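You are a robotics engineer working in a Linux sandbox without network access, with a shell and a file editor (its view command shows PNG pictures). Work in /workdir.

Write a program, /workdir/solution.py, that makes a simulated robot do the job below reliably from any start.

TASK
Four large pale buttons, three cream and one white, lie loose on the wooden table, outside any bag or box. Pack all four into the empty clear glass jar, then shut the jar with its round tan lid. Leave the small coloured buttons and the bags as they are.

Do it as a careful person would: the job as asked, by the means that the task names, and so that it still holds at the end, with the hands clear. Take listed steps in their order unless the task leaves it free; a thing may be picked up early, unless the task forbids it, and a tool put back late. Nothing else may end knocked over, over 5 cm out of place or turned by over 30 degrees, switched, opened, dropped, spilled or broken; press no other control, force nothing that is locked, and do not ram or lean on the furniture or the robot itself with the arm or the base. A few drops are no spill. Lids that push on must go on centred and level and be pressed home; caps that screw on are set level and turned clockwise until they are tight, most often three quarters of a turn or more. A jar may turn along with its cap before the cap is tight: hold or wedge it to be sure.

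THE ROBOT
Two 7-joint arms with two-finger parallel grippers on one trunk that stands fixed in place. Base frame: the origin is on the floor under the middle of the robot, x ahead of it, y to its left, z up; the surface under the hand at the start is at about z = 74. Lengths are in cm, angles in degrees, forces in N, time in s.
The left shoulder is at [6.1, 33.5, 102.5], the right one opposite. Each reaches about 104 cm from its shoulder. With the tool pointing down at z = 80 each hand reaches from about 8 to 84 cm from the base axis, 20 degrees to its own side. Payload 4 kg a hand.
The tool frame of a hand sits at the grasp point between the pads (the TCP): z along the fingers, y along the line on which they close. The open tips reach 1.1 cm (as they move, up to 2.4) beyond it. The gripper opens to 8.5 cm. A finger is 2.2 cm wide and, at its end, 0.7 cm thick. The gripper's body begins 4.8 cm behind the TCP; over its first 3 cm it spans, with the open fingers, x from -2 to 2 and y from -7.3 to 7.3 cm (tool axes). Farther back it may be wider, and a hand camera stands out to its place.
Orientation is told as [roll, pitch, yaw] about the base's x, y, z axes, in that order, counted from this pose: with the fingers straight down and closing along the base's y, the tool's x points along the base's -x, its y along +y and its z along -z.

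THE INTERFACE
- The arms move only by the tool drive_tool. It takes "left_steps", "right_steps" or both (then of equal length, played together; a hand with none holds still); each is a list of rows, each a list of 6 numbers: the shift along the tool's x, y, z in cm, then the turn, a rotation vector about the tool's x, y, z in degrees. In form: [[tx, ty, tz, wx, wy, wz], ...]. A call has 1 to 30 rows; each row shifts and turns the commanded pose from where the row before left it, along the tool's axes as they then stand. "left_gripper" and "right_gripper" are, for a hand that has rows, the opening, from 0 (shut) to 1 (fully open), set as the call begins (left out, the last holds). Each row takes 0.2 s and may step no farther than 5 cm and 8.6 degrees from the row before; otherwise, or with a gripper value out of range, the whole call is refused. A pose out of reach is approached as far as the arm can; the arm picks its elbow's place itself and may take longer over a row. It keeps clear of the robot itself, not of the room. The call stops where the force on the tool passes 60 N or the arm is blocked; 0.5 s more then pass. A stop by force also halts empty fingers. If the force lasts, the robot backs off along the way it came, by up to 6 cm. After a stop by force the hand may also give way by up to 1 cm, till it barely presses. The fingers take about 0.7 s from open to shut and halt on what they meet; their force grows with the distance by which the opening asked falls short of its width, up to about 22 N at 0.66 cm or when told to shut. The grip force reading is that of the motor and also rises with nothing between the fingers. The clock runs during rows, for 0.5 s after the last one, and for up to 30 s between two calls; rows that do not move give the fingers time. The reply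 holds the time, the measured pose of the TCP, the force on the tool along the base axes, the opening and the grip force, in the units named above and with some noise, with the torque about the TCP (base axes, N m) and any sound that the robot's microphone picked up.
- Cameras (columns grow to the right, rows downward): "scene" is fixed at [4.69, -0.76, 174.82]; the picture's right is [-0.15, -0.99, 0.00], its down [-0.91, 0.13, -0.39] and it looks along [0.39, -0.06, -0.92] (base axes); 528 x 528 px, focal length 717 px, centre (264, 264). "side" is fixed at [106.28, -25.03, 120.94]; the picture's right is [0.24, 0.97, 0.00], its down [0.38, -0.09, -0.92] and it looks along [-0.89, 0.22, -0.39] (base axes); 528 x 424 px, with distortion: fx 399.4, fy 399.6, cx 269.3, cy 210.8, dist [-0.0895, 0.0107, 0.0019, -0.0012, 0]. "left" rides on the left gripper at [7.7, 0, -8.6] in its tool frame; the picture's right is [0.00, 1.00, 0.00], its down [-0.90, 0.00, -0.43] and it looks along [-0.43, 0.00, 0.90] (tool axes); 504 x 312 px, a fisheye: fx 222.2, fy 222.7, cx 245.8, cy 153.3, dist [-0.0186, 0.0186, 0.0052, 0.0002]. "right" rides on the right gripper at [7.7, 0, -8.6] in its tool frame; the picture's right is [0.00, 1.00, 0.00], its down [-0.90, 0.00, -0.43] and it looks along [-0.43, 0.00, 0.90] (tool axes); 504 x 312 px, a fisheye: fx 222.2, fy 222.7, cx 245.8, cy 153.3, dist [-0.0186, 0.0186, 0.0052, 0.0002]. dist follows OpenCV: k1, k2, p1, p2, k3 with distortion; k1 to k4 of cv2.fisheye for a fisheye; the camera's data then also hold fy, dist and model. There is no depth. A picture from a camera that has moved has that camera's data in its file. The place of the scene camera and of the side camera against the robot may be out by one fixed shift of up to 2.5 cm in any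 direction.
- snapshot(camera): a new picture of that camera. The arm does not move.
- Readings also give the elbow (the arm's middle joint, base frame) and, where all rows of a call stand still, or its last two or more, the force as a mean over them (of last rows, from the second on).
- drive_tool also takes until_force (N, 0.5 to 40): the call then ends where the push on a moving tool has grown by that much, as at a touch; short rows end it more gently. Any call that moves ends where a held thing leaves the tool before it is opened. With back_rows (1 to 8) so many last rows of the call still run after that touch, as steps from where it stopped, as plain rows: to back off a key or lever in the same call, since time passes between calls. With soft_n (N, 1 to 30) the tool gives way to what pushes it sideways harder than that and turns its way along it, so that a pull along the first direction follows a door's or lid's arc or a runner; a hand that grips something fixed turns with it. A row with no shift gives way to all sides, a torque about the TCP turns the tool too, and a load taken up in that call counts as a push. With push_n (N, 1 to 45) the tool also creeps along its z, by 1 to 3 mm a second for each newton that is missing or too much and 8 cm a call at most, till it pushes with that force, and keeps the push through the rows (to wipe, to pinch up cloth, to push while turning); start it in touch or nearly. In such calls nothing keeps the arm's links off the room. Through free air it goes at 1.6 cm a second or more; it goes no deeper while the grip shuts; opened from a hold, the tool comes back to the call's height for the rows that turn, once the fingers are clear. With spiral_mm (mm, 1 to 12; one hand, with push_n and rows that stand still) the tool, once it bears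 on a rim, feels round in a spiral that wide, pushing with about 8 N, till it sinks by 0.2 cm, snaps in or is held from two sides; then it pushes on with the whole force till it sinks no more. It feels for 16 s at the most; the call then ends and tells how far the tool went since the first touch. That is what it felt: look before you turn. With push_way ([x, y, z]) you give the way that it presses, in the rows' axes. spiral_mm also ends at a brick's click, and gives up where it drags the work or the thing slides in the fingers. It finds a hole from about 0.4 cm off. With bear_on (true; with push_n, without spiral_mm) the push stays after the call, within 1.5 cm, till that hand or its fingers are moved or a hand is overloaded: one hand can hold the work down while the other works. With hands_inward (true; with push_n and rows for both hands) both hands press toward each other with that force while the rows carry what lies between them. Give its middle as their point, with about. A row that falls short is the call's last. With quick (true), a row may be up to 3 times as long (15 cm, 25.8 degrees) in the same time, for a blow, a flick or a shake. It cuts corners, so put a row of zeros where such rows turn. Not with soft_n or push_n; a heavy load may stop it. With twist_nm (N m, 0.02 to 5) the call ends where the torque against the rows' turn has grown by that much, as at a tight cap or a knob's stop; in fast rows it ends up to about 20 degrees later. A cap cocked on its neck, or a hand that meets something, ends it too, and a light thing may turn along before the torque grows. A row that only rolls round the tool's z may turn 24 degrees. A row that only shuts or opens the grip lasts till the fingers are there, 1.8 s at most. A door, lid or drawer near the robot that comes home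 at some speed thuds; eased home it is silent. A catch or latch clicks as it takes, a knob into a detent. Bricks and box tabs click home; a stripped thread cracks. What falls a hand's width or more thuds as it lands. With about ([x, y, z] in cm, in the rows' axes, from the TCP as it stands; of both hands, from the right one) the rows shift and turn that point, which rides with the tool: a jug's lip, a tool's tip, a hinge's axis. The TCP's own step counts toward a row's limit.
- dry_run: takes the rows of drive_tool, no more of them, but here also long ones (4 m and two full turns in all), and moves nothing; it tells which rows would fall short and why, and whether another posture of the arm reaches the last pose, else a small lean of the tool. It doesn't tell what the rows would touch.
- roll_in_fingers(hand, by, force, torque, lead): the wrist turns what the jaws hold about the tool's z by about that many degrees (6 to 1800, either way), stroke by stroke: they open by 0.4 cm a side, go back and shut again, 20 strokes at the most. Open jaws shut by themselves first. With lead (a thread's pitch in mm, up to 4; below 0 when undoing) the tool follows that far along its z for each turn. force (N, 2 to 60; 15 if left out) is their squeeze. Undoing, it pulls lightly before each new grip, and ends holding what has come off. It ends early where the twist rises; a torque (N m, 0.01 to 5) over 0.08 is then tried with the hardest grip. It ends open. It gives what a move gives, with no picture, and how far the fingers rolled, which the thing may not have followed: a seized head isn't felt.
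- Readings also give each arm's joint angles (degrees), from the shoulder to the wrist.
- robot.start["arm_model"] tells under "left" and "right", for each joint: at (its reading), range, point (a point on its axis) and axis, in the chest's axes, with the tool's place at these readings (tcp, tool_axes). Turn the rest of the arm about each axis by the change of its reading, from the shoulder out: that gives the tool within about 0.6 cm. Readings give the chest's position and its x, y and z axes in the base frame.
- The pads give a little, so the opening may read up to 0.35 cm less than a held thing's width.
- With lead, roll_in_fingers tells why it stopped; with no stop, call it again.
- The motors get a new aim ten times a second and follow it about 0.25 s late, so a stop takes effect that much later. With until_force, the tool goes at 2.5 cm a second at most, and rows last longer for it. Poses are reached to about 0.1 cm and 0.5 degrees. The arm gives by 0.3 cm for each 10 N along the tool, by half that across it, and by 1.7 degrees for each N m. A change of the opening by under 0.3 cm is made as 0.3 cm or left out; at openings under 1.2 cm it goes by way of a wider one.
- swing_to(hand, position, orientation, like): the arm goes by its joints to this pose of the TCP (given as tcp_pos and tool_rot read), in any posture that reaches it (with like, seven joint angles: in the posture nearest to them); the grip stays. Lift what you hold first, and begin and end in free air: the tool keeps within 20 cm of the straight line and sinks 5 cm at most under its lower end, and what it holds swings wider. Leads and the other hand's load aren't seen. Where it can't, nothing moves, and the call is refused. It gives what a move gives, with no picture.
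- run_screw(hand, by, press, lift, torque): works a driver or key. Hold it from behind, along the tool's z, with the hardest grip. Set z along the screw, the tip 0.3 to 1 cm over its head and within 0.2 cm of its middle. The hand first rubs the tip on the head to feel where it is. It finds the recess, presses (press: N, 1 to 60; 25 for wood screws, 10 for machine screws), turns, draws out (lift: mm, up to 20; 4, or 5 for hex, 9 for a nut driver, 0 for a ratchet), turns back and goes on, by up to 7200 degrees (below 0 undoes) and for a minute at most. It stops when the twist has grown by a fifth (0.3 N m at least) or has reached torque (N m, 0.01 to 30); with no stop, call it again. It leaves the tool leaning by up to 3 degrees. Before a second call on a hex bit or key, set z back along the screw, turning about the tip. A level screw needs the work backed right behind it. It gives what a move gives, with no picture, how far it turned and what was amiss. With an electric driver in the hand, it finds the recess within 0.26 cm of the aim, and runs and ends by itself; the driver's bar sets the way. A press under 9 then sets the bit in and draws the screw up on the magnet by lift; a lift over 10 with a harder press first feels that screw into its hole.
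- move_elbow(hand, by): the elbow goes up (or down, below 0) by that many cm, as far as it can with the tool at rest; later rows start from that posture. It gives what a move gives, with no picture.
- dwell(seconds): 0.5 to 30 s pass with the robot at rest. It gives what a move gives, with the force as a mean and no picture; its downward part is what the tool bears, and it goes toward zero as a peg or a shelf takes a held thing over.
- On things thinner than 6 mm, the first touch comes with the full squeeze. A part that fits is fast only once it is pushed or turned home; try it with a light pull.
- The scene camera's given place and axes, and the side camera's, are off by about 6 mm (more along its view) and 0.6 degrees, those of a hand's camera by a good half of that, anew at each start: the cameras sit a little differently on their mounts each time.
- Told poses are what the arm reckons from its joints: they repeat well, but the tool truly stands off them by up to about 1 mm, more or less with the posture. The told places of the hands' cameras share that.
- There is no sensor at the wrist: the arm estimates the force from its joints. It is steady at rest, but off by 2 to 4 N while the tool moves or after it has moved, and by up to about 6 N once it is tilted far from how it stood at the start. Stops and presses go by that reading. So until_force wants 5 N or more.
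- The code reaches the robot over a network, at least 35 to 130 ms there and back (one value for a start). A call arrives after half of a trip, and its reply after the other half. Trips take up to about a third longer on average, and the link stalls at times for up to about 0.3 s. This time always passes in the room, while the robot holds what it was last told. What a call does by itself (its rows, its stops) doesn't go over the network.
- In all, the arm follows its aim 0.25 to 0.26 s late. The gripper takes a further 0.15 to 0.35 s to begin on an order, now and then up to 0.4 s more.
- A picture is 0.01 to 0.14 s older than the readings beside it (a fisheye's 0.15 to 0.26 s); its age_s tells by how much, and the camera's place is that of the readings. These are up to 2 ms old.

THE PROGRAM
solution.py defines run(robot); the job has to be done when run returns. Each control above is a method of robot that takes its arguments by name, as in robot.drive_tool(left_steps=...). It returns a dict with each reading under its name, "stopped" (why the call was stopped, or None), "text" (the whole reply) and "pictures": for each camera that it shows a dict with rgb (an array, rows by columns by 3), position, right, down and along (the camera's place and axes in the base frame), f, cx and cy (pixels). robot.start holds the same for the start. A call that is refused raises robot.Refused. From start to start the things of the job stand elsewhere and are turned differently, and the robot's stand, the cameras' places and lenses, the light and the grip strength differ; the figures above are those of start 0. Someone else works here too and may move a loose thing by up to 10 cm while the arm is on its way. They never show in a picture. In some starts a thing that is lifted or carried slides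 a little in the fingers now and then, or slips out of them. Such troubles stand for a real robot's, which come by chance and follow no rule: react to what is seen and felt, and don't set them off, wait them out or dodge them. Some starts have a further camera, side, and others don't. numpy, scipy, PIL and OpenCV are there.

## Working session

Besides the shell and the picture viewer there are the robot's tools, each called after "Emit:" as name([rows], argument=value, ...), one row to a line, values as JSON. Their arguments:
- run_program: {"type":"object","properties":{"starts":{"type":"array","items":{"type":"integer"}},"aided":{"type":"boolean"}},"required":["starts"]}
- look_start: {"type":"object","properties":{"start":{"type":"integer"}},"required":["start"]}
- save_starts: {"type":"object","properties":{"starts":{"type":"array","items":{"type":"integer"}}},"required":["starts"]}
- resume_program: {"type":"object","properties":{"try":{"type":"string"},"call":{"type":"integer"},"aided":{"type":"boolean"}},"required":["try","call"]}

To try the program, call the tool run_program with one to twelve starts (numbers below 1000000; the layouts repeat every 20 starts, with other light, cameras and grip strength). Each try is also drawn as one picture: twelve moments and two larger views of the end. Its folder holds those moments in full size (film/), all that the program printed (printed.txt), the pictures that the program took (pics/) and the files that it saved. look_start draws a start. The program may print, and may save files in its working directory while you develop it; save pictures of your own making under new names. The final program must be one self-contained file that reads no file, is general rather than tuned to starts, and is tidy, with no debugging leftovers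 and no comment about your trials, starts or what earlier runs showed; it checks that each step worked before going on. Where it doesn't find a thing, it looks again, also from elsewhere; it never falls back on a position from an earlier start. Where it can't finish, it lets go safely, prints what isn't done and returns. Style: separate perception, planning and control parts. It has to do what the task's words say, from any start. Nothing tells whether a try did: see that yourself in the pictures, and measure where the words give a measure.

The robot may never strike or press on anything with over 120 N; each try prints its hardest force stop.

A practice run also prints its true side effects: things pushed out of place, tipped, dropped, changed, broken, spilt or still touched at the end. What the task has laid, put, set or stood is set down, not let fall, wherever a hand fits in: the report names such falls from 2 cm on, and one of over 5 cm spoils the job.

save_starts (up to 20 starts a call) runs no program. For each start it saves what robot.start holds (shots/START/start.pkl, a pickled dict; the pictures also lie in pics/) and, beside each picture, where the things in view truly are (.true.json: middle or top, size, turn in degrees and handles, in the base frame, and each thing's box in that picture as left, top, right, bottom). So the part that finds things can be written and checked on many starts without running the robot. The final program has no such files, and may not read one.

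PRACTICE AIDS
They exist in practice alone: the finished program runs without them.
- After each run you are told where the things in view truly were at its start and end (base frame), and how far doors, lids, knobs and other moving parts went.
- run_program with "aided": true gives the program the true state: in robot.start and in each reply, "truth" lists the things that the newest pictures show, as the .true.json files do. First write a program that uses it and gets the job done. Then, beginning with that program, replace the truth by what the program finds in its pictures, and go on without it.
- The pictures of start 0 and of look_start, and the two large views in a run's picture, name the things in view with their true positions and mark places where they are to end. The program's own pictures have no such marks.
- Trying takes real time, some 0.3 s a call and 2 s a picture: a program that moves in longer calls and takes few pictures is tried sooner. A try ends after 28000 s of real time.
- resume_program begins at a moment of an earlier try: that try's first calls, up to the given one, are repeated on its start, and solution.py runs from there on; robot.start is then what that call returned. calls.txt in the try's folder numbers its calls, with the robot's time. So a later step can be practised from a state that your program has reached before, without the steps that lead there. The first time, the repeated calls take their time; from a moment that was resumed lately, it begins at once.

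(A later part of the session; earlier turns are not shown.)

```bash
cd /workdir && cat src/p4_find.py src/p5_plan.py
```

```text
def square(xy, half):
    return np.asarray(xy)[:2] - half, np.asarray(xy)[:2] + half


def woodiness(colours, paler=0.0):
    """Near 1 for the table's orange, or a tan so much paler; near 0 for grey, white, dark and coloured things."""
    red, green, blue = np.moveaxis(colours - np.float32([0, 0, paler]), -1, 0)
    return np.nan_to_num(np.clip((red - blue - 0.35) / 0.2, 0, 1) * np.clip((green - blue - 0.15) / 0.15, 0, 1)
                         * (red > green - 0.03) * (red > 4.3))


def jar_outline(view, places):
    """For each place, points on the silhouette of a jar standing there, and their outward directions."""
    away = places - view.position[:2]
    bearing = np.arctan2(away[:, 1], away[:, 0])[:, None]
    flank = np.arccos(np.maximum(-JAR_RADIUS / (np.linalg.norm(away, axis=1) + 1e-6), -1))[:, None]
    arc, heights = np.linspace(-0.9, 0.9, 10), np.linspace(TABLE_Z + 1, RIM_Z - 1, 7)
    angles = bearing + np.hstack([flank * arc, np.pi + (np.pi - flank) * arc,
                                  np.repeat(flank, len(heights), axis=1), np.repeat(-flank, len(heights), axis=1)])
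    z = np.r_[[RIM_Z] * len(arc), [TABLE_Z] * len(arc), heights, heights]
    rim_only = flank > 2.3  # from nearly overhead, the rim is all of the silhouette
    angles = np.where(rim_only, np.linspace(0, 2 * np.pi, len(z), endpoint=False), angles)
    z = np.where(rim_only, RIM_Z, z)
    ways = np.stack([np.cos(angles), np.sin(angles)], axis=-1)
    return at_height(places[:, None] + JAR_RADIUS * ways, z), at_height(ways, 0.0)


def jar_evidence(view, places):
    """How much of the silhouette at each place shows as glass does: the same wood, a little darker."""
    scores = []
    for part in np.array_split(places, len(places) // 4000 + 1):
        points, ways = jar_outline(view, part)
        gap = 1.3 * np.linalg.norm(points - view.position, axis=2, keepdims=True) / view.picture['f']
        inside, outside = view.sample(points - gap * ways), view.sample(points + gap * ways)
        darker = np.nan_to_num(outside - inside)
        shade = darker[..., :2].mean(axis=2)
        plain = (np.abs(darker[..., 2] - shade) < 0.3) & (np.abs(shade) < 0.5)
        scores.append((np.tanh(shade / 0.06) * plain * woodiness(outside)).mean(axis=1))
    return np.concatenate(scores)


def find_jar(views, low, high, cell=0.4):
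    """Likely places of the jar as (score, place), the best first."""
    places = grid(low, high, cell)
    scores = np.sort([jar_evidence(view, places.reshape(-1, 2)) for view in views], axis=0)
    return peaks(scores[-3:].mean(axis=0).reshape(places.shape[:2]), places, int(3 / cell), 0.25)


def jar_shows(view, xy):
    """Whether this view shows the jar at this place."""
    return jar_evidence(view, grid(*square(xy, 0.5), 0.1).reshape(-1, 2)).max() > 0.4


def fit_rim(view, xy):
    """The middle of the jar's rim, seen from about straight above this place; None if it is not there."""
    for score, place in find_jar([view], *square(xy, 3.5), cell=0.1)[:1]:
        rim = fit_circle(view, place, RIM_Z, JAR_RADIUS, RIM_EDGE)
        if score > 0.4 and rim.support > 0.5 and abs(rim.radius - JAR_RADIUS) < 0.15:
            return rim.centre
    return None


def lid_evidence(plan):
    """How much each cell looks like the lid's middle: an even tan disc with an edge all round."""
    edge = np.nan_to_num(np.tanh(plan.outline(LID_EDGE.weights, LID_RADIUS, 0.45, 24) / 0.2)).mean(axis=0)
    face = plan.ring(plan.colours, 2.6, 12)
    red, green, blue = np.moveaxis(face.mean(axis=0), -1, 0)
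    tan = (red - blue > 0.25) & (red > green - 0.02) & (red - green < 0.35)
    return edge * tan * np.nan_to_num(np.clip(2 - face.std(axis=0).max(axis=-1) / 0.12, 0, 1))


def find_lid(views, low, high, z=LID_Z):
    """Likely places of the lid as (score, place), the best first."""
    plans = [Plan(view, low, high, z, 0.25) for view in views]
    scores = np.sort([lid_evidence(plan) for plan in plans], axis=0)
    return peaks(scores[-2:].mean(axis=0), plans[0].points, 13, 0.5)


def spot_lid(view, xy, reach, z=LID_Z):
    """The pose of a lid that lies within reach of this place with its top at about z; None if there is none."""
    for _, place in find_lid([view], *square(xy, reach + LID_RADIUS + 1), z)[:3]:
        steps = np.arange(-0.6, 0.61, 0.1)
        shifts = lattice(steps, steps, np.arange(-0.6, 0.61, 0.3))
        fits = [fit_lid(view, at_height(place, z), shifts, np.zeros((1, 3)), upturned) for upturned in (False, True)]
        lid = max(fits, key=lambda fit: fit.support - 0.4 * abs(fit.top[2] - z))
        if lid.support > 0.6 and abs(lid.top[2] - z) < 1.0:
            return lid
    return None


def pale_discs(view, low, high, z):
    """Pale round things of a large button's size as (contrast, circle), the clearest first."""
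    plan = Plan(view, low, high, z, 0.2)
    blue = cv2.GaussianBlur(plan.colours[..., 2], (5, 5), 0.8)
    contrast = np.sort(np.nan_to_num(plan.ring(blue, 0.62, 12) - plan.ring(blue, 1.55, 12)), axis=0)
    discs = []
    for score, xy in peaks(contrast[1:4].mean(axis=0), plan.points, 9, 0.15)[:60]:
        circle = fit_circle(view, xy, z, BUTTON_RADIUS, BUTTON_EDGE)
        red, _, blue = np.median(view.sample(at_height(circle.centre + 0.6 * directions(24), z)[None])[0], axis=0)
        if 0.9 < circle.radius / BUTTON_RADIUS < 1.14 and circle.support > 0.8 and -0.2 < red - blue < 0.5:
            discs.append((score, circle))
    return discs


def find_buttons(view, low, high, z=BUTTON_Z):
    """Large pale buttons at about this height, as (score, circle); those on bare wood score best."""
    found = []
    for contrast, circle in pale_discs(view, low, high, z):
        around = circle.centre + np.array([1.7, 2.5])[:, None, None] * directions(24)
        wood = woodiness(view.sample(at_height(around, z)), 0.12).mean()
        found.append((contrast * circle.support ** 4 * (0.35 + 0.65 * wood ** 2), circle))
    return found


def pale_specks(view, low, high, z):
    """Small pale things of any shape, such as a button that stands on its edge, as (contrast, place)."""
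    plan = Plan(view, low, high, z, 0.2)
    pale = cv2.GaussianBlur(plan.colours[..., 2] - plan.colours[..., 0], (9, 9), 2.0)
    return peaks(pale - np.sort(plan.ring(pale, 2.0, 12), axis=0)[8], plan.points, 11, 0.17)


def button_middle(view, circle, z):
    """Where the button is that shows as this circle at height z: higher or lower if its size clearly says so."""
    ray = at_height(circle.centre, z) - view.position
    middle = view.position + ray * BUTTON_RADIUS / circle.radius
    if abs(middle[2] - z) < 0.1 - 0.04 * ray[2]:
        return view.position + ray
    height = middle[2] if middle[2] > BUTTON_Z + 0.5 else BUTTON_Z
    return view.position + ray * (height - view.position[2]) / ray[2]


def merge_sightings(sightings, least):
    """Add up the scores of sightings at one place; each place is that of its clearest sighting."""
    merged = []
    for score, xy in sorted(sightings, key=lambda sighting: -sighting[0]):
        same = next((entry for entry in merged if distance(entry[1], xy) < 1.4), None)
        if same is None:
            merged.append([score, xy])
        else:
            same[0] += score
    return sorted((entry for entry in merged if entry[0] > least), key=lambda entry: -entry[0])


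def buttons_in_jar(view, jar):
    """How many buttons surely lie in the jar; some may hide others."""
    discs = pale_discs(view, *square(jar, JAR_RADIUS + 1.5), BUTTON_Z + 0.5)
    inside = [(score, circle.centre) for score, circle in discs if distance(circle.centre, jar) < JAR_RADIUS - 0.9]
    return len(merge_sightings(inside, 0.25))


def pale_area(view, jar):
    """The area of the jar's floor, in square cm, that something pale covers."""
    plan = Plan(view, *square(jar, JAR_RADIUS), BUTTON_Z + 0.5, 0.1)
    floor = np.linalg.norm(plan.points - jar, axis=-1) < JAR_RADIUS - 0.3
    return float(np.sum(floor & (plan.colours[..., 0] - plan.colours[..., 2] < 0.45)) * plan.cell ** 2)


class WoodMap:
    """Where bare table has been seen; everywhere else something may be in the way."""

    CELL = 0.5

    def __init__(self):
        self.points = grid(*WORKSPACE, self.CELL)
        self.wood = np.zeros(self.points.shape[:2])
        self.busy = 1 - self.wood

    def add(self, views, loose):
        """Note the wood in these views, and under these loose things."""
        for view in views:
            self.wood = np.maximum(self.wood, woodiness(view.sample(at_height(self.points, TABLE_Z))))
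        for thing in loose:
            self.wood[np.linalg.norm(self.points - thing.xy, axis=-1) < thing.radius + 0.8] = 1.0
        self.busy = cv2.GaussianBlur(1 - self.wood, (0, 0), 1.2 / self.CELL)

    def clutter(self, points):
        """The share of these points that are not over bare table."""
        cells = (points[:, :2] - WORKSPACE[0]) / self.CELL
        return float(map_coordinates(self.busy, cells.T, order=1, cval=1.0).mean())

    def was_bare(self, xy):
        return self.clutter(xy + 1.5 * directions(8)) < 0.1


# ------------------------------------------------------------------ planning

Pose = namedtuple('Pose', 'position yaw lean')  # lean: the tool's turn about the line on which the fingers close
Choice = namedtuple('Choice', 'cost pose')
Cylinder = namedtuple('Cylinder', 'xy radius top')

HOVER_Z = RIM_Z + 5.6  # the hand and what it holds pass over the jar
SURVEY_Z = TABLE_Z + 34.0
PINCH_OPENING = 3.4
RELEASE_OPENING = 2.6
RELEASE_DEPTH = 3.6  # of the fingertips under the rim; any deeper, the knuckles would meet it
UPTURNED_DEPTH = 0.55  # how much deeper the fingers go to reach the flange of an upturned lid
OVERLOOKED = np.array([6.0, 0.0, 5.6])  # where, in the tool's axes, the hand camera sees a rim best
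BLOCKED = 100.0
LEANS = (0, -4, 4, -8, 8, -12, 12, -16, 16, -20, 20, -24, 24, -28, 28, -32, 32)
SURVEYS = (((30, 15, 25), (45, 15, 25), (60, 15, 25)),  # x, distance to the arm's side, yaw from the bearing
           ((32, 38, 100), (50, 38, 100), (67, 36, 100), (68, 17, 100)),
           ((24, 8, 170), (42, 8, 170), (60, 8, 170), (62, 30, 170), (36, 30, 170)))


def tool_axes(yaw, lean=0.0, roll=0.0):
    return Rotation.from_euler('xyz', [roll, lean, yaw], degrees=True).as_matrix() * [-1, 1, -1]


def turn_between(axes, other):
    """The rotation vector, in the first axes, that turns them into the others."""
    return Rotation.from_matrix(axes.T @ other).as_rotvec(degrees=True)


def turned(axes, turn):
    return axes @ Rotation.from_rotvec(turn, degrees=True).as_matrix()


def at_z(pose, z):
    return pose._replace(position=at_height(pose.position[:2], z))


def raised(pose, by):
    return at_z(pose, pose.position[2] + by)


def pose_with(tool_point, place, yaw, lean):
    """The pose that brings a point given in the tool's axes to this place."""
    return Pose(place - tool_axes(yaw, lean) @ tool_point, yaw, lean)


def overlook(xy, z, yaw, lean):
    """The pose from which the hand camera looks down on this place."""
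    pose = pose_with(OVERLOOKED, at_height(xy, z), yaw, lean)
    return at_z(pose, max(pose.position[2], HOVER_Z))


class Reach:
    """What one arm can reach: a shell round its shoulder for the wrist, and the yaws of its last joint."""

    def __init__(self, start, side):
        model = start['arm_model'][side]
        joints = np.array(model['point'])
        upper, fore = np.linalg.norm(joints[3] - joints[1]), np.linalg.norm(joints[5] - joints[3])
        self.sign = 1 if side == 'left' else -1
        self.shoulder = np.array(start['chest position']) + joints[1] @ np.array(start['chest axes'])
        self.hand = np.linalg.norm(model['tcp'] - joints[5])
        self.longest, self.shortest = np.sqrt(
            upper ** 2 + fore ** 2 + 2 * upper * fore * np.cos(np.radians(model['range'][3])))

    def margin(self, pose):
        span = np.linalg.norm(pose.position - self.hand * tool_axes(pose.yaw, pose.lean)[:, 2] - self.shoulder)
        return min(span - self.shortest, self.longest - span)

    def yaw(self, xy, turn):
        """The yaw that is turned outward by so much from the arm's bearing to this place."""
        return np.degrees(np.arctan2(xy[1] - self.shoulder[1], xy[0] - self.shoulder[0])) + self.sign * turn

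    def viewpoint(self, xy, turn):
        """A pose high over this place, or as near to it as the arm gets."""
        pose = Pose(at_height(xy, SURVEY_Z), self.yaw(xy, turn), 0.0)
        away = at_height(pose.position[:2] - self.shoulder[:2], 0.0)
        poses = (pose._replace(position=pose.position - share * away) for share in np.arange(0, 0.6, 0.02))
        return next((nearer for nearer in poses if self.margin(nearer) > 2.0), pose)

    def survey(self, level):
        return [self.viewpoint((x, self.sign * y), turn) for x, y, turn in SURVEYS[level]]

    def park(self):
        return Pose(np.array([44.0, self.sign * 50.0, SURVEY_Z]), self.sign * 45.0, 0.0)

    def choose(self, xy, leans, build, cost, liked_yaw=None):
        """The cheapest way of working at a place. build(yaw, lean) gives the poses, the working one first."""
        liked_yaw = self.yaw(xy, 50) if liked_yaw is None else liked_yaw
        best = Choice(np.inf, None)
        for lean in leans:
            for yaw in self.yaw(xy, np.arange(20, 281, 10)):
                price = 0.3 * abs(lean) + abs(yaw - liked_yaw) / 100
                if price < best.cost:
                    poses = build(yaw, lean)
                    margin = min(self.margin(pose) for pose in poses + [at_z(poses[0], HOVER_Z)])
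                    price += (0.3 * max(0.0, 3 - margin) + cost(poses[0])) if margin > 0.8 else np.inf
                    if price < best.cost:
                        best = Choice(price, poses[0])
        return best


def finger_points(opening):
    half, tip = opening / 2, tip_reach(opening)
    return lattice([-1.1, 0, 1.1], [-half - 0.8, -half, half, half + 0.8], tip - np.array([0, 1, 2, 3.3]))


def body_points(opening):
    """Points on the links, knuckles, housing and camera of a hand, in the tool's axes."""
    half, tip = opening / 2, tip_reach(opening)
    links, knuckle = half + np.array([0, 1.5, 3.1]), min(7.4, 6.2 + half / 4)
    return np.vstack([
        lattice([-1.5, 0, 1.5], np.r_[links, -links], tip - np.array([3.9, 5.0])),
        lattice([-2, 0, 2], np.linspace(-knuckle, knuckle, 11), [-5, -7, -9.5]),
        *(at_height(3.9 * directions(18), z) for z in (-9.8, -12, -14)),
        lattice([-5.7, -4.5, -3.2], [-2, 0, 2], [-8.1, -10, -12.2]),
        lattice([5, 6.8, 8.5, 10.2], [-1.4, 1.4], [-8.3, -10, -12.5])])


def crowding(pose, opening, cylinders, wood):
    """What it costs to bring the hand straight down to this pose; BLOCKED if it would meet a known thing."""
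    axes = tool_axes(pose.yaw, pose.lean)
    fingers, body = (pose.position + part(opening) @ axes.T for part in (finger_points, body_points))
    points = np.vstack([fingers, body])
    gap = min((np.maximum(np.linalg.norm(points[:, :2] - thing.xy, axis=1) - thing.radius,
                          points[:, 2] - thing.top).min() for thing in cylinders), default=np.inf)
    if gap < 0.35:
        return BLOCKED
    return 2.5 * max(0.0, 1.5 - gap) + 6 * wood.clutter(fingers) + 3 * wood.clutter(body)


def hidden(top, pose, cylinders):
    """Whether a low thing lies between this button and the camera of a hand that comes down on it."""
    before = top[:2] + 1.8 * tool_axes(pose.yaw)[:2, 0]
    return any(top[2] + 1 < thing.top < RIM_Z and distance(before, thing.xy) < thing.radius for thing in cylinders)


def sameness(pose, failed):
    """What it costs to close the fingers along nearly the same line as in tries that failed."""
    return sum(3 * np.cos(np.radians(pose.yaw - yaw)) ** 8 for yaw in failed)


def pinch_pose(top, yaw, lean):
    """The pose at which the fingertips stand on either side of the button that has its top here."""
    axes = tool_axes(yaw, lean)
    downhill = -np.sign(lean) * axes[:, 0]
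    inset = min(1.1, 0.08 / abs(np.tan(np.radians(lean)))) if lean else 0.0
    corner = at_height(top[:2] + inset * downhill[:2], top[2] - BUTTON_HEIGHT)
    return Pose(corner - 1.1 * downhill - tip_reach(PINCH_OPENING) * axes[:, 2], yaw, lean)


def plan_pinch(reach, top, cylinders, wood, failed=(), leans=LEANS):
    def cost(pose):
        return crowding(pose, PINCH_OPENING, cylinders, wood) + sameness(pose, failed) + 5 * hidden(top, pose, cylinders)

    return reach.choose(top, leans, lambda yaw, lean: [pinch_pose(top, yaw, lean)], cost)


def release_pose(jar, yaw, lean):
    return pose_with(np.array([0, 0, tip_reach(RELEASE_OPENING)]), at_height(jar, RIM_Z - RELEASE_DEPTH), yaw, lean)


def plan_at_jar(reach, jar, liked_yaw=None, leans=LEANS[:9]):
    """A pose in the jar's mouth whose yaw and lean also allow the look into the jar."""
    return reach.choose(jar, leans, lambda yaw, lean: [release_pose(jar, yaw, lean), overlook(jar, RIM_Z, yaw, lean)],
                        lambda pose: 0.0, liked_yaw)


def jar_grip_pose(jar, yaw, lean):
    return Pose(at_height(jar, RIM_Z - 1.5), yaw, lean)


def roomier_place(jar, crowded, cylinders, wood):
    """A place on bare table, a little way from the jar's present one, that leaves more room at the crowded one."""
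    def price(xy):
        room = min((distance(xy, thing.xy) - thing.radius - JAR_RADIUS for thing in cylinders), default=1.0)
        return 5 * max(0.0, 0.5 - room) + 10 * wood.clutter(xy + JAR_RADIUS * directions(12)) - distance(xy, crowded)

    return min(jar + 3.5 * directions(16), key=price)


def plan_jar_slide(reach, jar, goal):
    """A grip across the jar, with the fingers closing along the way that it is to slide."""
    way = (goal - jar) / distance(goal, jar)
    return reach.choose(jar, LEANS[:3], lambda yaw, lean: [jar_grip_pose(xy, yaw, lean) for xy in (jar, goal)],
                        lambda pose: 5 * abs(tool_axes(pose.yaw)[:2, 0] @ way))


def lid_grip_pose(top, yaw, lean):
    """The pose at which the open fingers span the lid's flange and end at its lower edge."""
    return pose_with(np.array([0, 0, 0.05]), top, yaw, lean)


def plan_lid_grip(reach, top, cylinders, wood, failed=(), leans=LEANS[:9]):
    return reach.choose(top[:2], leans, lambda yaw, lean: [lid_grip_pose(top, yaw, lean)],
                        lambda pose: crowding(pose, FULL_OPENING, cylinders, wood) + sameness(pose, failed))


def press_pose(top, yaw, lean):
    """The pose at which the lowest part of the shut fingertips touches this point."""
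    return pose_with(np.array([-1.1 * np.sign(round(lean)), 0, tip_reach(0.0)]), top, yaw, lean)


def handover_place(jar):
    """Where the hands meet to pass the lid: between the arms, and not over the jar."""
    return np.array([54.0 if jar[0] < 46 else 38.0, -8.0, RIM_Z + 11.0])


def facing_inward(sign, pose):
    """The axes of a tool that is tipped from this pose, pointing down, to pointing at the other arm."""
    return Rotation.from_euler('x', -90 * sign, degrees=True).as_matrix() @ tool_axes(pose.yaw, pose.lean)


def free_place(reaches, near, cylinders, wood):
    """A place on bare table, clear of the other things, that both arms reach with ease."""
    def price(xy):
        pose = Pose(at_height(xy, LID_Z), 0.0, 0.0)
        margin = min(reach.margin(at_z(pose, z)) for reach in reaches for z in (LID_Z, HOVER_Z))
        room = min(distance(xy, thing.xy) - thing.radius - (thing.top - TABLE_Z) / 2 for thing in cylinders)
        clutter = wood.clutter(np.vstack([xy + radius * directions(12) for radius in (2, 5, 8)]))
        return 5 * max(0.0, 4 - margin) + 5 * max(0.0, 8 - room) + 100 * clutter + distance(xy, near) / 10

    return min(grid((26, -24), (66, 24), 2.0).reshape(-1, 2), key=price)
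```

```bash
cd /workdir && cat src/p6_arm.py; sed -n 1,190p src/p7_job.py
```

```text
# ------------------------------------------------------------------- control

STILL = [0.0] * 6
FREE_STEP, CARRY_STEP = 4.0, 1.5  # per row: a loaded hand goes gently
BUTTON_WIDTHS, LID_WIDTHS = (0.15, 2.45), (7.4, 8.25)  # what the opening reads when the thing is held
USUAL_POSTURE = np.array([-62.0, 40.0, -65.0, 75.0, 35.0, 85.0, 130.0])  # elbow up and out, wrist unwound


class Unfinished(Exception):
    """The job cannot be carried on."""


class Arm:
    """Moves one arm to poses in the base frame, and looks through its camera."""

    def __init__(self, robot, side):
        self.robot, self.side = robot, side
        self.reach = Reach(robot.start, side)
        self.yaw, self.lean, self.grip_lean, self.widths = 0.0, 0.0, 0.0, None
        self.parked, self.snapped, self.let_slip = False, False, False
        self.read(robot.start)
        self.aim, self.aim_axes = self.position, self.axes
        self.camera = HandCamera(robot.start['pictures'][side], self.position, self.axes)

    def read(self, reply):
        roll, lean, yaw = reply[self.side + '_tool_rot']
        self.axes = tool_axes(yaw, lean, roll)
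        if self.upright:
            self.yaw, self.lean = self.yaw + (yaw - self.yaw + 180) % 360 - 180, lean
        self.position = np.array(reply[self.side + '_tcp_pos'], float)
        self.opening = reply[self.side + '_opening']
        self.joints = np.array(reply[self.side + '_joint angles'], float)
        if self.holding and ('left the tool' in (reply['stopped'] or '') or self.opening < self.widths[0]):
            self.widths, self.let_slip = None, True
        self.snapped |= any('heard' in line and 'snap' in line for line in reply.get('text', '').splitlines())

    @property
    def pose(self):
        return Pose(self.position.copy(), self.yaw, self.lean)

    @property
    def upright(self):
        return self.axes[2, 2] < -0.7

    @property
    def holding(self):
        return self.widths is not None

    def picture(self):
        return self.robot.snapshot(camera=self.side)['pictures'][self.side]

    def look(self):
        return self.camera.view(self.picture(), self.position, self.axes)

    def sweep(self, poses, opening=FULL_OPENING):
        """The views from these poses. The first ones with open fingers also calibrate the camera."""
        shots = []
        for pose in poses:
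            self.travel(pose, None if self.holding else opening)
            shots.append((self.picture(), self.position, self.axes))
        if not self.camera.calibrated and self.opening > FULL_OPENING - 0.1:
            self.camera.calibrate([shot[0] for shot in shots], self.opening)
        return [self.camera.view(*shot) for shot in shots]

    def drive(self, rows, opening=None, **options):
        """Play rows and keep track of the pose that the arm is aiming at. Returns why it stopped early, or None."""
        options[self.side + '_steps'] = rows
        if opening is not None:
            options[self.side + '_gripper'] = opening / FULL_OPENING
        reply = self.robot.drive_tool(**options)
        self.read(reply)
        self.parked = False
        for row in rows:
            self.aim = self.aim + self.aim_axes @ row[:3]
            self.aim_axes = turned(self.aim_axes, row[3:])
        miss, twist = self.position - self.aim, turn_between(self.aim_axes, self.axes)
        lost = reply['stopped'] or 'push_n' in options or np.linalg.norm(miss) > 0.35 or np.linalg.norm(twist) > 1.5
        share = 1.0 if lost else 0.4
        self.aim, self.aim_axes = self.aim + share * miss, turned(self.aim_axes, share * twist)
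        return reply['stopped']

    def rows_to(self, goal, step, angle, axes_at):
        """Rows along a straight line, while the tool turns by this angle; axes_at(share) tells how."""
        count = int(np.ceil(max(np.linalg.norm(goal - self.aim) / step, angle / 7.0, 1)))
        axes = [self.aim_axes] + [axes_at(share) for share in np.arange(1, count + 1) / count]
        return [np.r_[(goal - self.aim) @ before / count, turn_between(before, after)].tolist()
                for before, after in zip(axes, axes[1:])] + [STILL]

    def glide(self, position, axes, step=2.0, **options):
        """Go straight to any place and attitude of the tool. False if the arm was stopped or fell short."""
        for _ in range(3):
            turn = turn_between(self.aim_axes, axes)
            rows = self.rows_to(position, step, np.linalg.norm(turn), lambda share: turned(self.aim_axes, share * turn))
            if self.drive(rows[:24], **options):
                return False
            if np.linalg.norm(self.position - position) < 0.3 and np.linalg.norm(turn_between(self.axes, axes)) < 2:
                return True
        return False

    def move(self, pose, step=FREE_STEP, opening=None, **options):
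        """Go straight to a pose, turning through every yaw between. False if the arm was stopped or fell short."""
        for _ in range(6):
            yaw, lean = pose.yaw - self.yaw, pose.lean - self.lean
            rows = self.rows_to(pose.position, step, np.hypot(yaw, lean),
                                lambda share: tool_axes(self.yaw + share * yaw, self.lean + share * lean))
            if self.drive(rows[:24], opening, **options):
                return False
            if len(rows) <= 24 and np.linalg.norm(self.position - pose.position) < 0.3 and abs(self.yaw - pose.yaw) < 2:
                return True
        return False

    def rise(self, z=HOVER_Z):
        return self.position[2] > z - 0.5 or self.move(at_z(self.pose, z), step=3.0)

    def travel(self, pose, opening=None):
        """Go to a pose above the things on the table: up first, then across, then down."""
        self.let_slip = False
        z = max(self.position[2], pose.position[2])
        across = at_z(pose, z) if z > pose.position[2] + 3 else pose
        step = CARRY_STEP if self.holding else FREE_STEP
        return (self.rise(max(z - 6, HOVER_Z)) and self.move(across, step, opening)
                and (across is pose or self.move(pose, min(step, 2.5))))

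    def settle(self, pose, **options):
        """Go to a pose, and take out what is left of the error across the table."""
        self.move(pose, step=0.5, **options)
        for _ in range(3):
            error = at_height(pose.position[:2] - self.position[:2], 0.0)
            if np.linalg.norm(error) < 0.05 or self.drive([np.r_[error @ self.aim_axes, 0, 0, 0].tolist(), STILL]):
                return

    def feel_down(self, z, step=0.25):
        """Go straight down as far as z. True if the hand met something on the way."""
        depth = self.aim[2] - z
        count = int(np.clip(np.ceil(depth / step), 1, 30))
        return bool(self.drive([np.r_[-self.aim_axes[2] * depth / count, 0, 0, 0].tolist()] * count, until_force=6))

    def grip(self, opening):
        self.widths = None
        self.drive([STILL], opening)

    def take(self, widths):
        """Shut the fingers. True if they halt on something of such a width; else they open as they were."""
        opening = self.opening
        self.grip(0.0)
        if widths[0] < self.opening < widths[1]:
            self.widths, self.grip_lean, self.snapped = widths, round(self.lean), False
        else:
            self.grip(min(opening + 0.05, FULL_OPENING))
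        return self.holding

    def set_down(self, pose, opening):
        """Lower the held thing until it rests, then let go."""
        self.travel(at_z(pose, HOVER_Z))
        if self.move(raised(pose, 2.0), step=0.6, until_force=10):
            self.feel_down(pose.position[2] - 1.0)
        self.grip(opening)
        self.rise()

    def park(self):
        """Leave the table to the other arm, in the posture for which the yaws are planned."""
        if self.parked:
            return
        pose = self.reach.park()
        self.rise(SURVEY_Z - 6)
        arrived = self.move(pose, opening=FULL_OPENING)
        if not arrived or self.joints[1] < 0 or abs(self.joints[2] - USUAL_POSTURE[2]) > 60:
            try:
                self.read(self.robot.swing_to(hand=self.side, position=pose.position.tolist(),
                                              orientation=[0.0, 0.0, pose.yaw], like=USUAL_POSTURE.tolist()))
                self.yaw = pose.yaw + (self.yaw - pose.yaw + 180) % 360 - 180
                self.aim, self.aim_axes = self.position, self.axes
            except self.robot.Refused:
                pass
        self.parked = True


class Thing:
    """A loose thing: where the middle of its top was last seen, and how the tries to take it went."""

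    def __init__(self, xy, z):
        self.top = at_height(xy[:2], z)
        self.failed_yaws, self.misses, self.jar_checked = [], 0, False

    @property
    def xy(self):
        return self.top[:2]

    def seen_at(self, top):
        """Note a new sighting. True if it is so far from the last that the way to take it must be planned anew."""
        moved = distance(top, self.top) > 1.0 or abs(top[2] - self.top[2]) > 0.3
        self.top = top
        return moved


def least_doubted(sightings, refuted):
    """Sightings as places, the best first; those where a closer look found nothing count for less."""
    def worth(sighting):
        return sighting[0] * 0.3 ** sum(distance(sighting[1], place) < 2.0 for place in refuted)

    return [xy for _, xy in sorted(sightings, key=worth, reverse=True)]


class Table:
    """What is known of the things on the table, and the looks that keep it up to date."""

    def __init__(self, arms):
        self.arms = arms
        self.wood = WoodMap()
        self.jar, self.lid, self.buttons, self.less_likely = None, None, [], []
        self.surveyed = False
        self.no_jar, self.no_lid, self.no_button = [], [], []
        self.packed, self.maybe_packed = 0, 0

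    def make_room(self, arm):
        for other in self.arms:
            if other is not arm:
                other.park()

    def loose_cylinders(self, but=None):
        """The loose things, except for this one and for what it lies on."""
        floor = TABLE_Z if but is None or but is self.lid else but.top[2] - BUTTON_HEIGHT
        loose = [(self.lid, LID_RADIUS - 0.2)] + [(button, BUTTON_RADIUS) for button in self.buttons]
        return [Cylinder(thing.xy, radius, thing.top[2]) for thing, radius in loose
                if thing not in (None, but) and (floor < TABLE_Z + 1 or thing.top[2] > floor + 0.7)]

    def cylinders(self, but=None):
        return self.loose_cylinders(but) + ([] if self.jar is None else [Cylinder(self.jar, JAR_RADIUS, RIM_Z)])

    def outside_jar(self, xy):
        return self.jar is None or distance(xy, self.jar) > JAR_RADIUS

    def survey(self, level):
        """Look the table over with both empty hands, and note whatever is not known yet."""
        views = []
        for arm in sorted(self.arms, key=lambda arm: arm.parked):
            self.make_room(arm)
            views += arm.sweep(arm.reach.survey(level % len(SURVEYS)))
        if self.jar is None:
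            self.note_jar(views, *WORKSPACE)
        if self.lid is None:
            self.note_lid(views)
        self.note_buttons(views)
        self.wood.add(views, [] if self.surveyed else self.loose_cylinders())
        self.surveyed = True

    def note_jar(self, views, low, high):
        self.jar = next(iter(least_doubted(find_jar(views, low, high), self.no_jar)), None)

    def note_lid(self, views):
        sightings = [(score, at_height(xy, LID_Z)) for score, xy in find_lid(views, *WORKSPACE)]
        if self.jar is not None:
            sightings += [(score, at_height(xy, SHUT_Z)) for score, xy in find_lid(views, *square(self.jar, 9), SHUT_Z)]
        self.lid = next((Thing(top, top[2]) for top in least_doubted(sightings, self.no_lid)), None)

    def note_buttons(self, views):
        sightings = [(score, circle.centre) for view in views for score, circle in find_buttons(view, *WORKSPACE)]
        sightings += [(0.4 * contrast, xy) for view in views
                      for contrast, xy in pale_specks(view, *WORKSPACE, TABLE_Z + 1) if self.wood.was_bare(xy)]
        places = [xy for xy in least_doubted(merge_sightings(sightings, 0.3), self.no_button) if self.outside_jar(xy)]
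        buttons, missing = [Thing(xy, TABLE_Z + BUTTON_HEIGHT) for xy in places], BUTTON_COUNT - self.packed
        self.buttons, self.less_likely = buttons[:missing], buttons[missing:missing + 3]

    def give_up(self, button):
        """Forget a sighting that came to nothing, and take up the next likeliest in its stead."""
        self.buttons.remove(button)
        self.no_button.append(button.xy)
        self.buttons, self.less_likely = self.buttons + self.less_likely[:1], self.less_likely[1:]

    def visit_jar(self, arm, leans=LEANS[:9]):
        """The view into the jar from above, after a search if it has gone; None if this arm cannot get it."""
        last_seen, searches = self.jar, 0
        for _ in range(10):
            if self.jar is None:
                poses = [arm.reach.viewpoint(last_seen + offset, 25 + 60 * (searches % 3))
                         for offset in ((-2, -8), (12, 0), (-2, 8))]
                self.note_jar(arm.sweep(poses, arm.opening), *(square(last_seen, 20) if searches < 2 else WORKSPACE))
                searches += 1
                continue
            pose = plan_at_jar(arm.reach, self.jar, arm.yaw, leans).pose
            if pose is None:
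                return None
            if not arm.travel(overlook(self.jar, RIM_Z, pose.yaw, pose.lean)) and arm.let_slip:
                return None
            view = arm.look()
            rim = fit_rim(view, self.jar)
            if rim is None:
                self.no_jar.append(self.jar)
            elif distance(rim, self.jar) < 1.0:
                self.jar = rim
                return view
            self.jar = rim
        raise Unfinished('the jar was not found')

    def check_jar(self):
        """Make sure of the jar's place, with the arm that gets there most easily."""
        arm = min(self.arms, key=lambda arm: plan_at_jar(arm.reach, self.jar).cost + arm.parked)
        self.make_room(arm)
        self.visit_jar(arm)

    def slide_jar(self, thing):
        """Slide the jar a little way from a thing that lies too close to it for the hand."""
        self.check_jar()
        goal = roomier_place(self.jar, thing.xy, self.loose_cylinders(thing), self.wood)
        (_, pose), arm = min(((plan_jar_slide(arm.reach, self.jar, goal), arm) for arm in self.arms),
                             key=lambda option: option[0].cost + option[1].parked)
        if pose is None:
            return
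        self.make_room(arm)
        arm.travel(at_z(pose, HOVER_Z), FULL_OPENING)
        arm.settle(raised(pose, 3.6))
        if not arm.feel_down(pose.position[2]) and arm.take(LID_WIDTHS):
            arm.move(arm.pose._replace(position=at_height(goal, arm.position[2])), step=0.25, until_force=15)
            self.jar = arm.position[:2]
        arm.grip(FULL_OPENING)
        self.check_jar()

    def jar_in_doubt(self, view, thing):
        """Whether the jar, near enough to have been put in the hand's way, does not show at its place."""
        if thing.jar_checked or distance(thing.xy, self.jar) > 22 or jar_shows(view, self.jar):
            return False
        thing.jar_checked = True
        return True

    def spot_button(self, view, button, reach):
        """The top of the button, if it lies within reach of where it was last seen."""
        def could_be(xy, within):
            return (distance(xy, button.xy) < within and self.outside_jar(xy)
                    and all(distance(xy, other.xy) > 1.2 for other in self.buttons if other is not button))

        z = button.top[2] - BUTTON_HEIGHT / 2
        discs = [(score - 0.03 * distance(circle.centre, button.xy), circle)
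                 for score, circle in find_buttons(view, *square(button.xy, reach + 2), z)
                 if score > 0.15 and could_be(circle.centre, reach)]
        if discs:
            return button_middle(view, max(discs, key=lambda disc: disc[0])[1], z) + [0, 0, BUTTON_HEIGHT / 2]
        return next((at_height(xy, button.top[2]) for _, xy in pale_specks(view, *square(button.xy, 5), z + 0.8)
                     if could_be(xy, 2.5) and self.wood.was_bare(xy)), None)

    def free_place(self, near):
        return free_place([arm.reach for arm in self.arms], near, self.cylinders(), self.wood)


class Packer:
    """Puts the buttons into the jar."""

    def __init__(self, table):
        self.table = table

    def run(self):
        table, searches = self.table, 0
        for _ in range(60):
            if table.packed >= BUTTON_COUNT or not table.buttons and searches > len(SURVEYS):
                break
            if not table.buttons:
                table.survey(searches)
                searches += 1
            elif self.next_step():
                searches = 0
        if table.packed + table.maybe_packed < BUTTON_COUNT:
            raise Unfinished(f'only {table.packed} of the {BUTTON_COUNT} buttons are in the jar, and it is left open')
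        if table.packed < BUTTON_COUNT:
            print('A button that slipped over the jar is nowhere on the table; it is taken to lie among the others.')

    def plan(self):
```

```bash
cd /workdir && sed -n 190,520p src/p7_job.py
```

```text
    def plan(self):
        """The easiest button to take next, the arm for it, and the choice of how to pinch it."""
        table, options = self.table, []
        for arm in table.arms:
            extra = 0.7 * arm.parked + min(20.0, plan_at_jar(arm.reach, table.jar).cost)
            for button in table.buttons:
                choice = plan_pinch(arm.reach, button.top, table.cylinders(button), table.wood, button.failed_yaws)
                options.append((choice.cost + extra + distance(button.xy, arm.reach.shoulder) / 40, button, arm, choice))
        return min(options, key=lambda option: option[0])[1:]

    def next_step(self):
        """Look at a button from above and do what its place calls for. True if it was picked up."""
        table = self.table
        button, arm, (cost, pose) = self.plan()
        if pose is None or button.misses >= 2 or len(button.failed_yaws) >= 6:
            table.give_up(button)
            return False
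        table.make_room(arm)
        arm.travel(at_z(pose, HOVER_Z), PINCH_OPENING)
        view = arm.look()
        if table.jar_in_doubt(view, button):
            table.check_jar()
            return False
        if not self.confirm(view, button, 13.0, pose):
            return False
        beside_jar = distance(button.xy, table.jar) < 7.5
        if cost >= BLOCKED or beside_jar and len(button.failed_yaws) >= 2:
            button.failed_yaws.append(pose.yaw)
            if beside_jar:
                table.slide_jar(button)
            return False
        if not self.pick(arm, button, pose):
            return False
        table.buttons.remove(button)
        table.maybe_packed = min(table.maybe_packed, BUTTON_COUNT - table.packed - 1)
        self.deliver(arm)
        return True

    def confirm(self, view, button, reach, pose):
        """Note the button's place in this view. False if it is not there, or not where the pose was planned for."""
        top = self.table.spot_button(view, button, reach)
        if top is None:
            button.misses += 1
            button.failed_yaws.append(pose.yaw)
        return top is not None and not button.seen_at(top)

    def pick(self, arm, button, pose):
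        """Take a button by its edge, after a last look from close by. True if it is in the fingers."""
        if arm.move(raised(pinch_pose(button.top, pose.yaw, pose.lean), 3.0), step=0.6, until_force=10):
            if not self.confirm(arm.look(), button, 1.5, pose):
                return False
            leeway = (0.22 if button.top[2] < TABLE_Z + 0.6 else 0.5) + 0.06 * len(button.failed_yaws)
            if self.pinch(arm, pinch_pose(button.top, pose.yaw, pose.lean), leeway):
                return True
        button.failed_yaws.append(pose.yaw)
        return False

    @staticmethod
    def pinch(arm, pose, leeway):
        """Stand the fingertips beside the button and close them. False if they came down on something higher."""
        arm.move(raised(pose, 1.2), step=0.6, until_force=10)
        if not arm.feel_down(pose.position[2] - 1.0) or arm.position[2] > pose.position[2] + leeway:
            return False
        arm.move(raised(arm.pose, 0.03))
        return arm.take(BUTTON_WIDTHS)

    def deliver(self, arm):
        """Bring the held button into the jar, or within reach of the other arm."""
        table = self.table
        for _ in range(4):
            view = table.visit_jar(arm) if arm.rise() else None
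            if view is None or not arm.holding:
                break
            pose = release_pose(table.jar, arm.yaw, arm.lean)
            if arm.move(at_z(pose, HOVER_Z - 1.5), step=CARRY_STEP):
                arm.move(pose, step=0.5, until_force=6)
            if arm.holding and arm.position[2] < pose.position[2] + 1.2 and jar_shows(arm.look(), table.jar):
                arm.grip(RELEASE_OPENING)
                self.count_in(arm, released=True)
                return
            if not arm.holding:
                break
        if arm.holding:
            self.set_down(arm)
            return
        print('A button slipped out of the fingers.')
        if distance(arm.position, table.jar) < 12:
            self.count_in(arm, released=False)

    def count_in(self, arm, released):
        """Look into the jar to see whether the button has arrived there."""
        table, aimed_at = self.table, self.table.jar
        table.maybe_packed += 1
        view = table.visit_jar(arm)
        if view is not None:
            arrived = released and distance(table.jar, aimed_at) < 1.5 and pale_area(view, table.jar) > 1.5
            gain = min(table.maybe_packed, max(int(arrived), buttons_in_jar(view, table.jar) - table.packed))
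            table.packed, table.maybe_packed = table.packed + gain, table.maybe_packed - gain

    def set_down(self, arm):
        table = self.table
        button = Thing(table.free_place(arm.position), TABLE_Z + BUTTON_HEIGHT)
        pose = plan_pinch(arm.reach, button.top, table.cylinders(), table.wood, leans=(arm.grip_lean,)).pose
        arm.set_down(pose or pinch_pose(button.top, arm.reach.yaw(button.xy, 50), 0), PINCH_OPENING)
        table.buttons.append(button)


class Closer:
    """Puts the lid on the jar and presses it home."""

    NUDGES = np.vstack([np.zeros((2, 2)), 0.16 * directions(6)[[0, 3, 1, 4, 2, 5]]])

    def __init__(self, table):
        self.table, self.shut = table, False

    def run(self):
        table, searches = self.table, 0
        for _ in range(30):
            if table.lid is None and searches > len(SURVEYS):
                raise Unfinished('the buttons are in the jar, but the lid was not found')
            if table.lid is None:
                table.survey(searches)
                searches += 1
            elif self.next_step():
                searches = 0
            if self.shut:
                return
        raise Unfinished('the buttons are in the jar, but the lid could not be pressed home')

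    def plan(self):
        """The arm and the choice of grip for the lid: one that also gets it onto the jar, if there is any."""
        table, lid, options = self.table, self.table.lid, []
        cylinders = table.cylinders(lid) if lid.top[2] < RIM_Z else []
        for arm in table.arms:
            for lean in LEANS[:9]:
                choice = plan_lid_grip(arm.reach, lid.top, cylinders, table.wood, lid.failed_yaws, (lean,))
                onward = min(30.0, plan_at_jar(arm.reach, table.jar, None, (lean,)).cost)
                options.append((choice.cost + onward + 0.7 * arm.parked, arm, choice))
        return min(options, key=lambda option: option[0])[1:]

    def next_step(self):
        """Look at the lid from above and do what its place calls for. True if it was picked up."""
        table, lid = self.table, self.table.lid
        arm, (cost, pose) = self.plan()
        if pose is None or lid.misses >= 2:
            table.no_lid.append(lid.xy)
            table.lid = None
            return False
        table.make_room(arm)
        arm.travel(at_z(pose, HOVER_Z), FULL_OPENING)
        view = arm.look()
        if self.confirm(view, 12.0, pose) is None:
            return False
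        if lid.top[2] > RIM_Z:
            self.shut = self.press(arm)
            if self.shut:
                return False
            arm.travel(at_z(pose, HOVER_Z), FULL_OPENING)
        elif table.jar_in_doubt(view, lid):
            table.check_jar()
            return False
        elif cost >= BLOCKED:
            table.slide_jar(lid)
            return False
        taken = self.pick(arm, pose)
        if taken is not None:
            self.deliver(self.turn_over(arm) if taken.upturned else arm)
        return taken is not None

    def confirm(self, view, reach, pose):
        """The lid's pose in this view. None if it is not there, or not where the hand's pose was planned for."""
        lid = self.table.lid
        seen = spot_lid(view, lid.xy, reach, lid.top[2])
        if seen is None:
            lid.misses += 1
            lid.failed_yaws.append(pose.yaw)
        return None if seen is None or lid.seen_at(at_height(seen.top[:2], lid.top[2])) else seen

    def pick(self, arm, pose):
        """Take the lid by its flange, after a last look from close by. Returns how it lay, or None."""
        lid = self.table.lid
        if arm.move(raised(lid_grip_pose(lid.top, pose.yaw, pose.lean), 3.0), step=0.6, until_force=10):
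            seen = self.confirm(arm.look(), 1.5, pose)
            if seen is None:
                return None
            top = seen.top if abs(seen.top[2] - lid.top[2]) > 0.4 else lid.top
            grip = raised(lid_grip_pose(top, pose.yaw, pose.lean), -UPTURNED_DEPTH * seen.upturned)
            arm.settle(raised(grip, 2.4))
            arm.feel_down(grip.position[2], step=0.3)
            if arm.position[2] < grip.position[2] + 0.5 and arm.take(LID_WIDTHS):
                return seen
        lid.failed_yaws.append(pose.yaw)
        return None

    def turn_over(self, giver):
        """Pass an upturned lid to the other hand, which takes it from its top. Returns the arm that had it last."""
        taker = next(arm for arm in self.table.arms if arm is not giver)
        place, way = handover_place(self.table.jar), np.array([0.0, giver.reach.sign, 0.0])
        offered = Pose(place + (LID_HEIGHT - UPTURNED_DEPTH) * way, 30.0 * giver.reach.sign, giver.grip_lean)
        waiting = Pose(place - 12.0 * way, 120.0 * taker.reach.sign, 0.0)
        passed = (giver.travel(offered) and giver.glide(offered.position, facing_inward(giver.reach.sign, offered))
                  and taker.travel(waiting, FULL_OPENING)
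                  and taker.glide(waiting.position, facing_inward(taker.reach.sign, waiting))
                  and self.take_over(taker, place))
        if passed:
            giver.grip(FULL_OPENING)
        for arm, pose in ((giver, offered._replace(position=place + 12.0 * way)), (taker, waiting)):
            if not arm.upright:
                arm.glide(pose.position, arm.axes, step=1.0)
                arm.glide(pose.position, tool_axes(pose.yaw, pose.lean))
        holder = taker if passed else giver
        self.table.make_room(holder)
        return holder

    @staticmethod
    def take_over(arm, place):
        """Close the fingers on the flange of the lid that the other hand holds out with its top at this place."""
        if not arm.glide(place - 3.0 * arm.axes[:, 2], arm.axes, step=0.6, until_force=10):
            return False
        down = tool_axes(0.0)
        lid = fit_offered_lid(arm.camera.view(arm.picture(), np.zeros(3), down), 3.0)
        top = arm.position + arm.axes @ (lid.top @ down)
        axes = turned(arm.axes, np.degrees(np.cross(lid.axis @ down, [0, 0, 1])))
        taken = (lid.support > 0.5 and arm.glide(top - 2.0 * axes[:, 2], axes, step=0.4)
                 and arm.glide(top - 0.05 * axes[:, 2], axes, step=0.3, until_force=6) and arm.take(LID_WIDTHS))
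        arm.grip_lean = 0
        return taken

    def deliver(self, arm):
        """Set the held lid into the jar's mouth, or else back on the table."""
        table = self.table
        for nudge in self.NUDGES:
            view = table.visit_jar(arm, (arm.grip_lean,)) if arm.holding and arm.rise() else None
            if view is None or not arm.holding:
                break
            if self.seat(arm, view, table.jar + nudge):
                arm.grip(FULL_OPENING)
                table.lid = Thing(table.jar, SHUT_Z)
                return
        if arm.holding:
            self.set_down(arm)
            return
        print('The lid slipped out of the fingers.')
        arm.robot.dwell(seconds=2)
        table.lid = Thing(arm.position, LID_Z if table.outside_jar(arm.position) else SHUT_Z)

    @staticmethod
    def seat(arm, view, xy):
        """Lower the lid, level, onto the mouth. True if its plug went in."""
        held = fit_held_lid(view, arm.position, arm.axes)
        if held.support < 0.5:
            held = held._replace(top=arm.position, axis=np.array([0, 0, 1.0]))
        tilt = np.degrees(np.arcsin(np.cross([0, 0, 1], held.axis) @ arm.axes[:, 1]))
        if abs(tilt) > 3:
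            arm.grip_lean = arm.lean - tilt
        pose = pose_with((held.top - arm.position) @ arm.axes, at_height(xy, SHUT_Z), arm.yaw, arm.grip_lean)
        if not arm.move(raised(pose, 2.6), step=CARRY_STEP):
            return False
        arm.settle(raised(pose, 1.6), until_force=8)
        if not arm.holding or not arm.feel_down(pose.position[2] - 0.7, step=0.15) or not arm.holding:
            return False
        rest = fit_held_lid(arm.look(), arm.position, arm.axes)
        if rest.support < 0.5:
            return arm.position[2] < pose.position[2] + 0.6
        return rest.top[2] < SHUT_Z + 0.4 and rest.axis[2] > np.cos(np.radians(5))

    def set_down(self, arm):
        table = self.table
        table.lid = None
        lid = Thing(table.free_place(arm.position), LID_Z)
        pose = plan_lid_grip(arm.reach, lid.top, table.cylinders(), table.wood, leans=(arm.grip_lean,)).pose
        arm.set_down(pose or lid_grip_pose(lid.top, arm.reach.yaw(lid.xy, 50), 0), FULL_OPENING)
        table.lid = lid

    def press(self, arm):
        """Press on the lid's middle with shut fingers. True if it has snapped in, or stays down at its depth."""
        pose = press_pose(self.table.lid.top, arm.yaw, arm.lean)
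        arm.grip(0.0)
        if not self.lid_is_down(arm, pose, 0.45):
            return False
        for force in (15, 25, 35, 45):
            arm.drive([STILL] * 5, push_n=force, push_way=(-arm.axes[2]).tolist())
            if force >= 25 and any(hand.snapped for hand in self.table.arms):
                return True
        arm.move(raised(arm.pose, -1.7), step=0.1)  # the arm's give turns this into a little over 50 N
        return self.lid_is_down(arm, pose, 0.2) or arm.snapped

    @staticmethod
    def lid_is_down(arm, pose, leeway):
        arm.move(raised(pose, 1.6), step=1.5)
        return arm.feel_down(pose.position[2] - 0.8, step=0.2) and arm.position[2] < pose.position[2] + leeway


def find_things(table):
    """Survey the table until the jar is found, and make sure of it from above."""
    for level in range(len(SURVEYS)):
        table.survey(level)
        if table.jar is not None:
            table.check_jar()
            return
    raise Unfinished('the jar was not found')


def run(robot):
    arms = [Arm(robot, side) for side in ('left', 'right')]
    table = Table(arms)
    packer, closer = Packer(table), Closer(table)
    try:
        for arm in arms:
            arm.park()
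        find_things(table)
        packer.run()
        closer.run()
        print('The buttons are in the jar and its lid is pressed home.')
    except (Unfinished, robot.Refused) as trouble:
        print(f'Not done: {trouble}.')
        for arm in arms:
            if arm.holding:
                (closer if arm.opening > LID_WIDTHS[0] else packer).set_down(arm)
    for arm in arms:
        arm.park()
```

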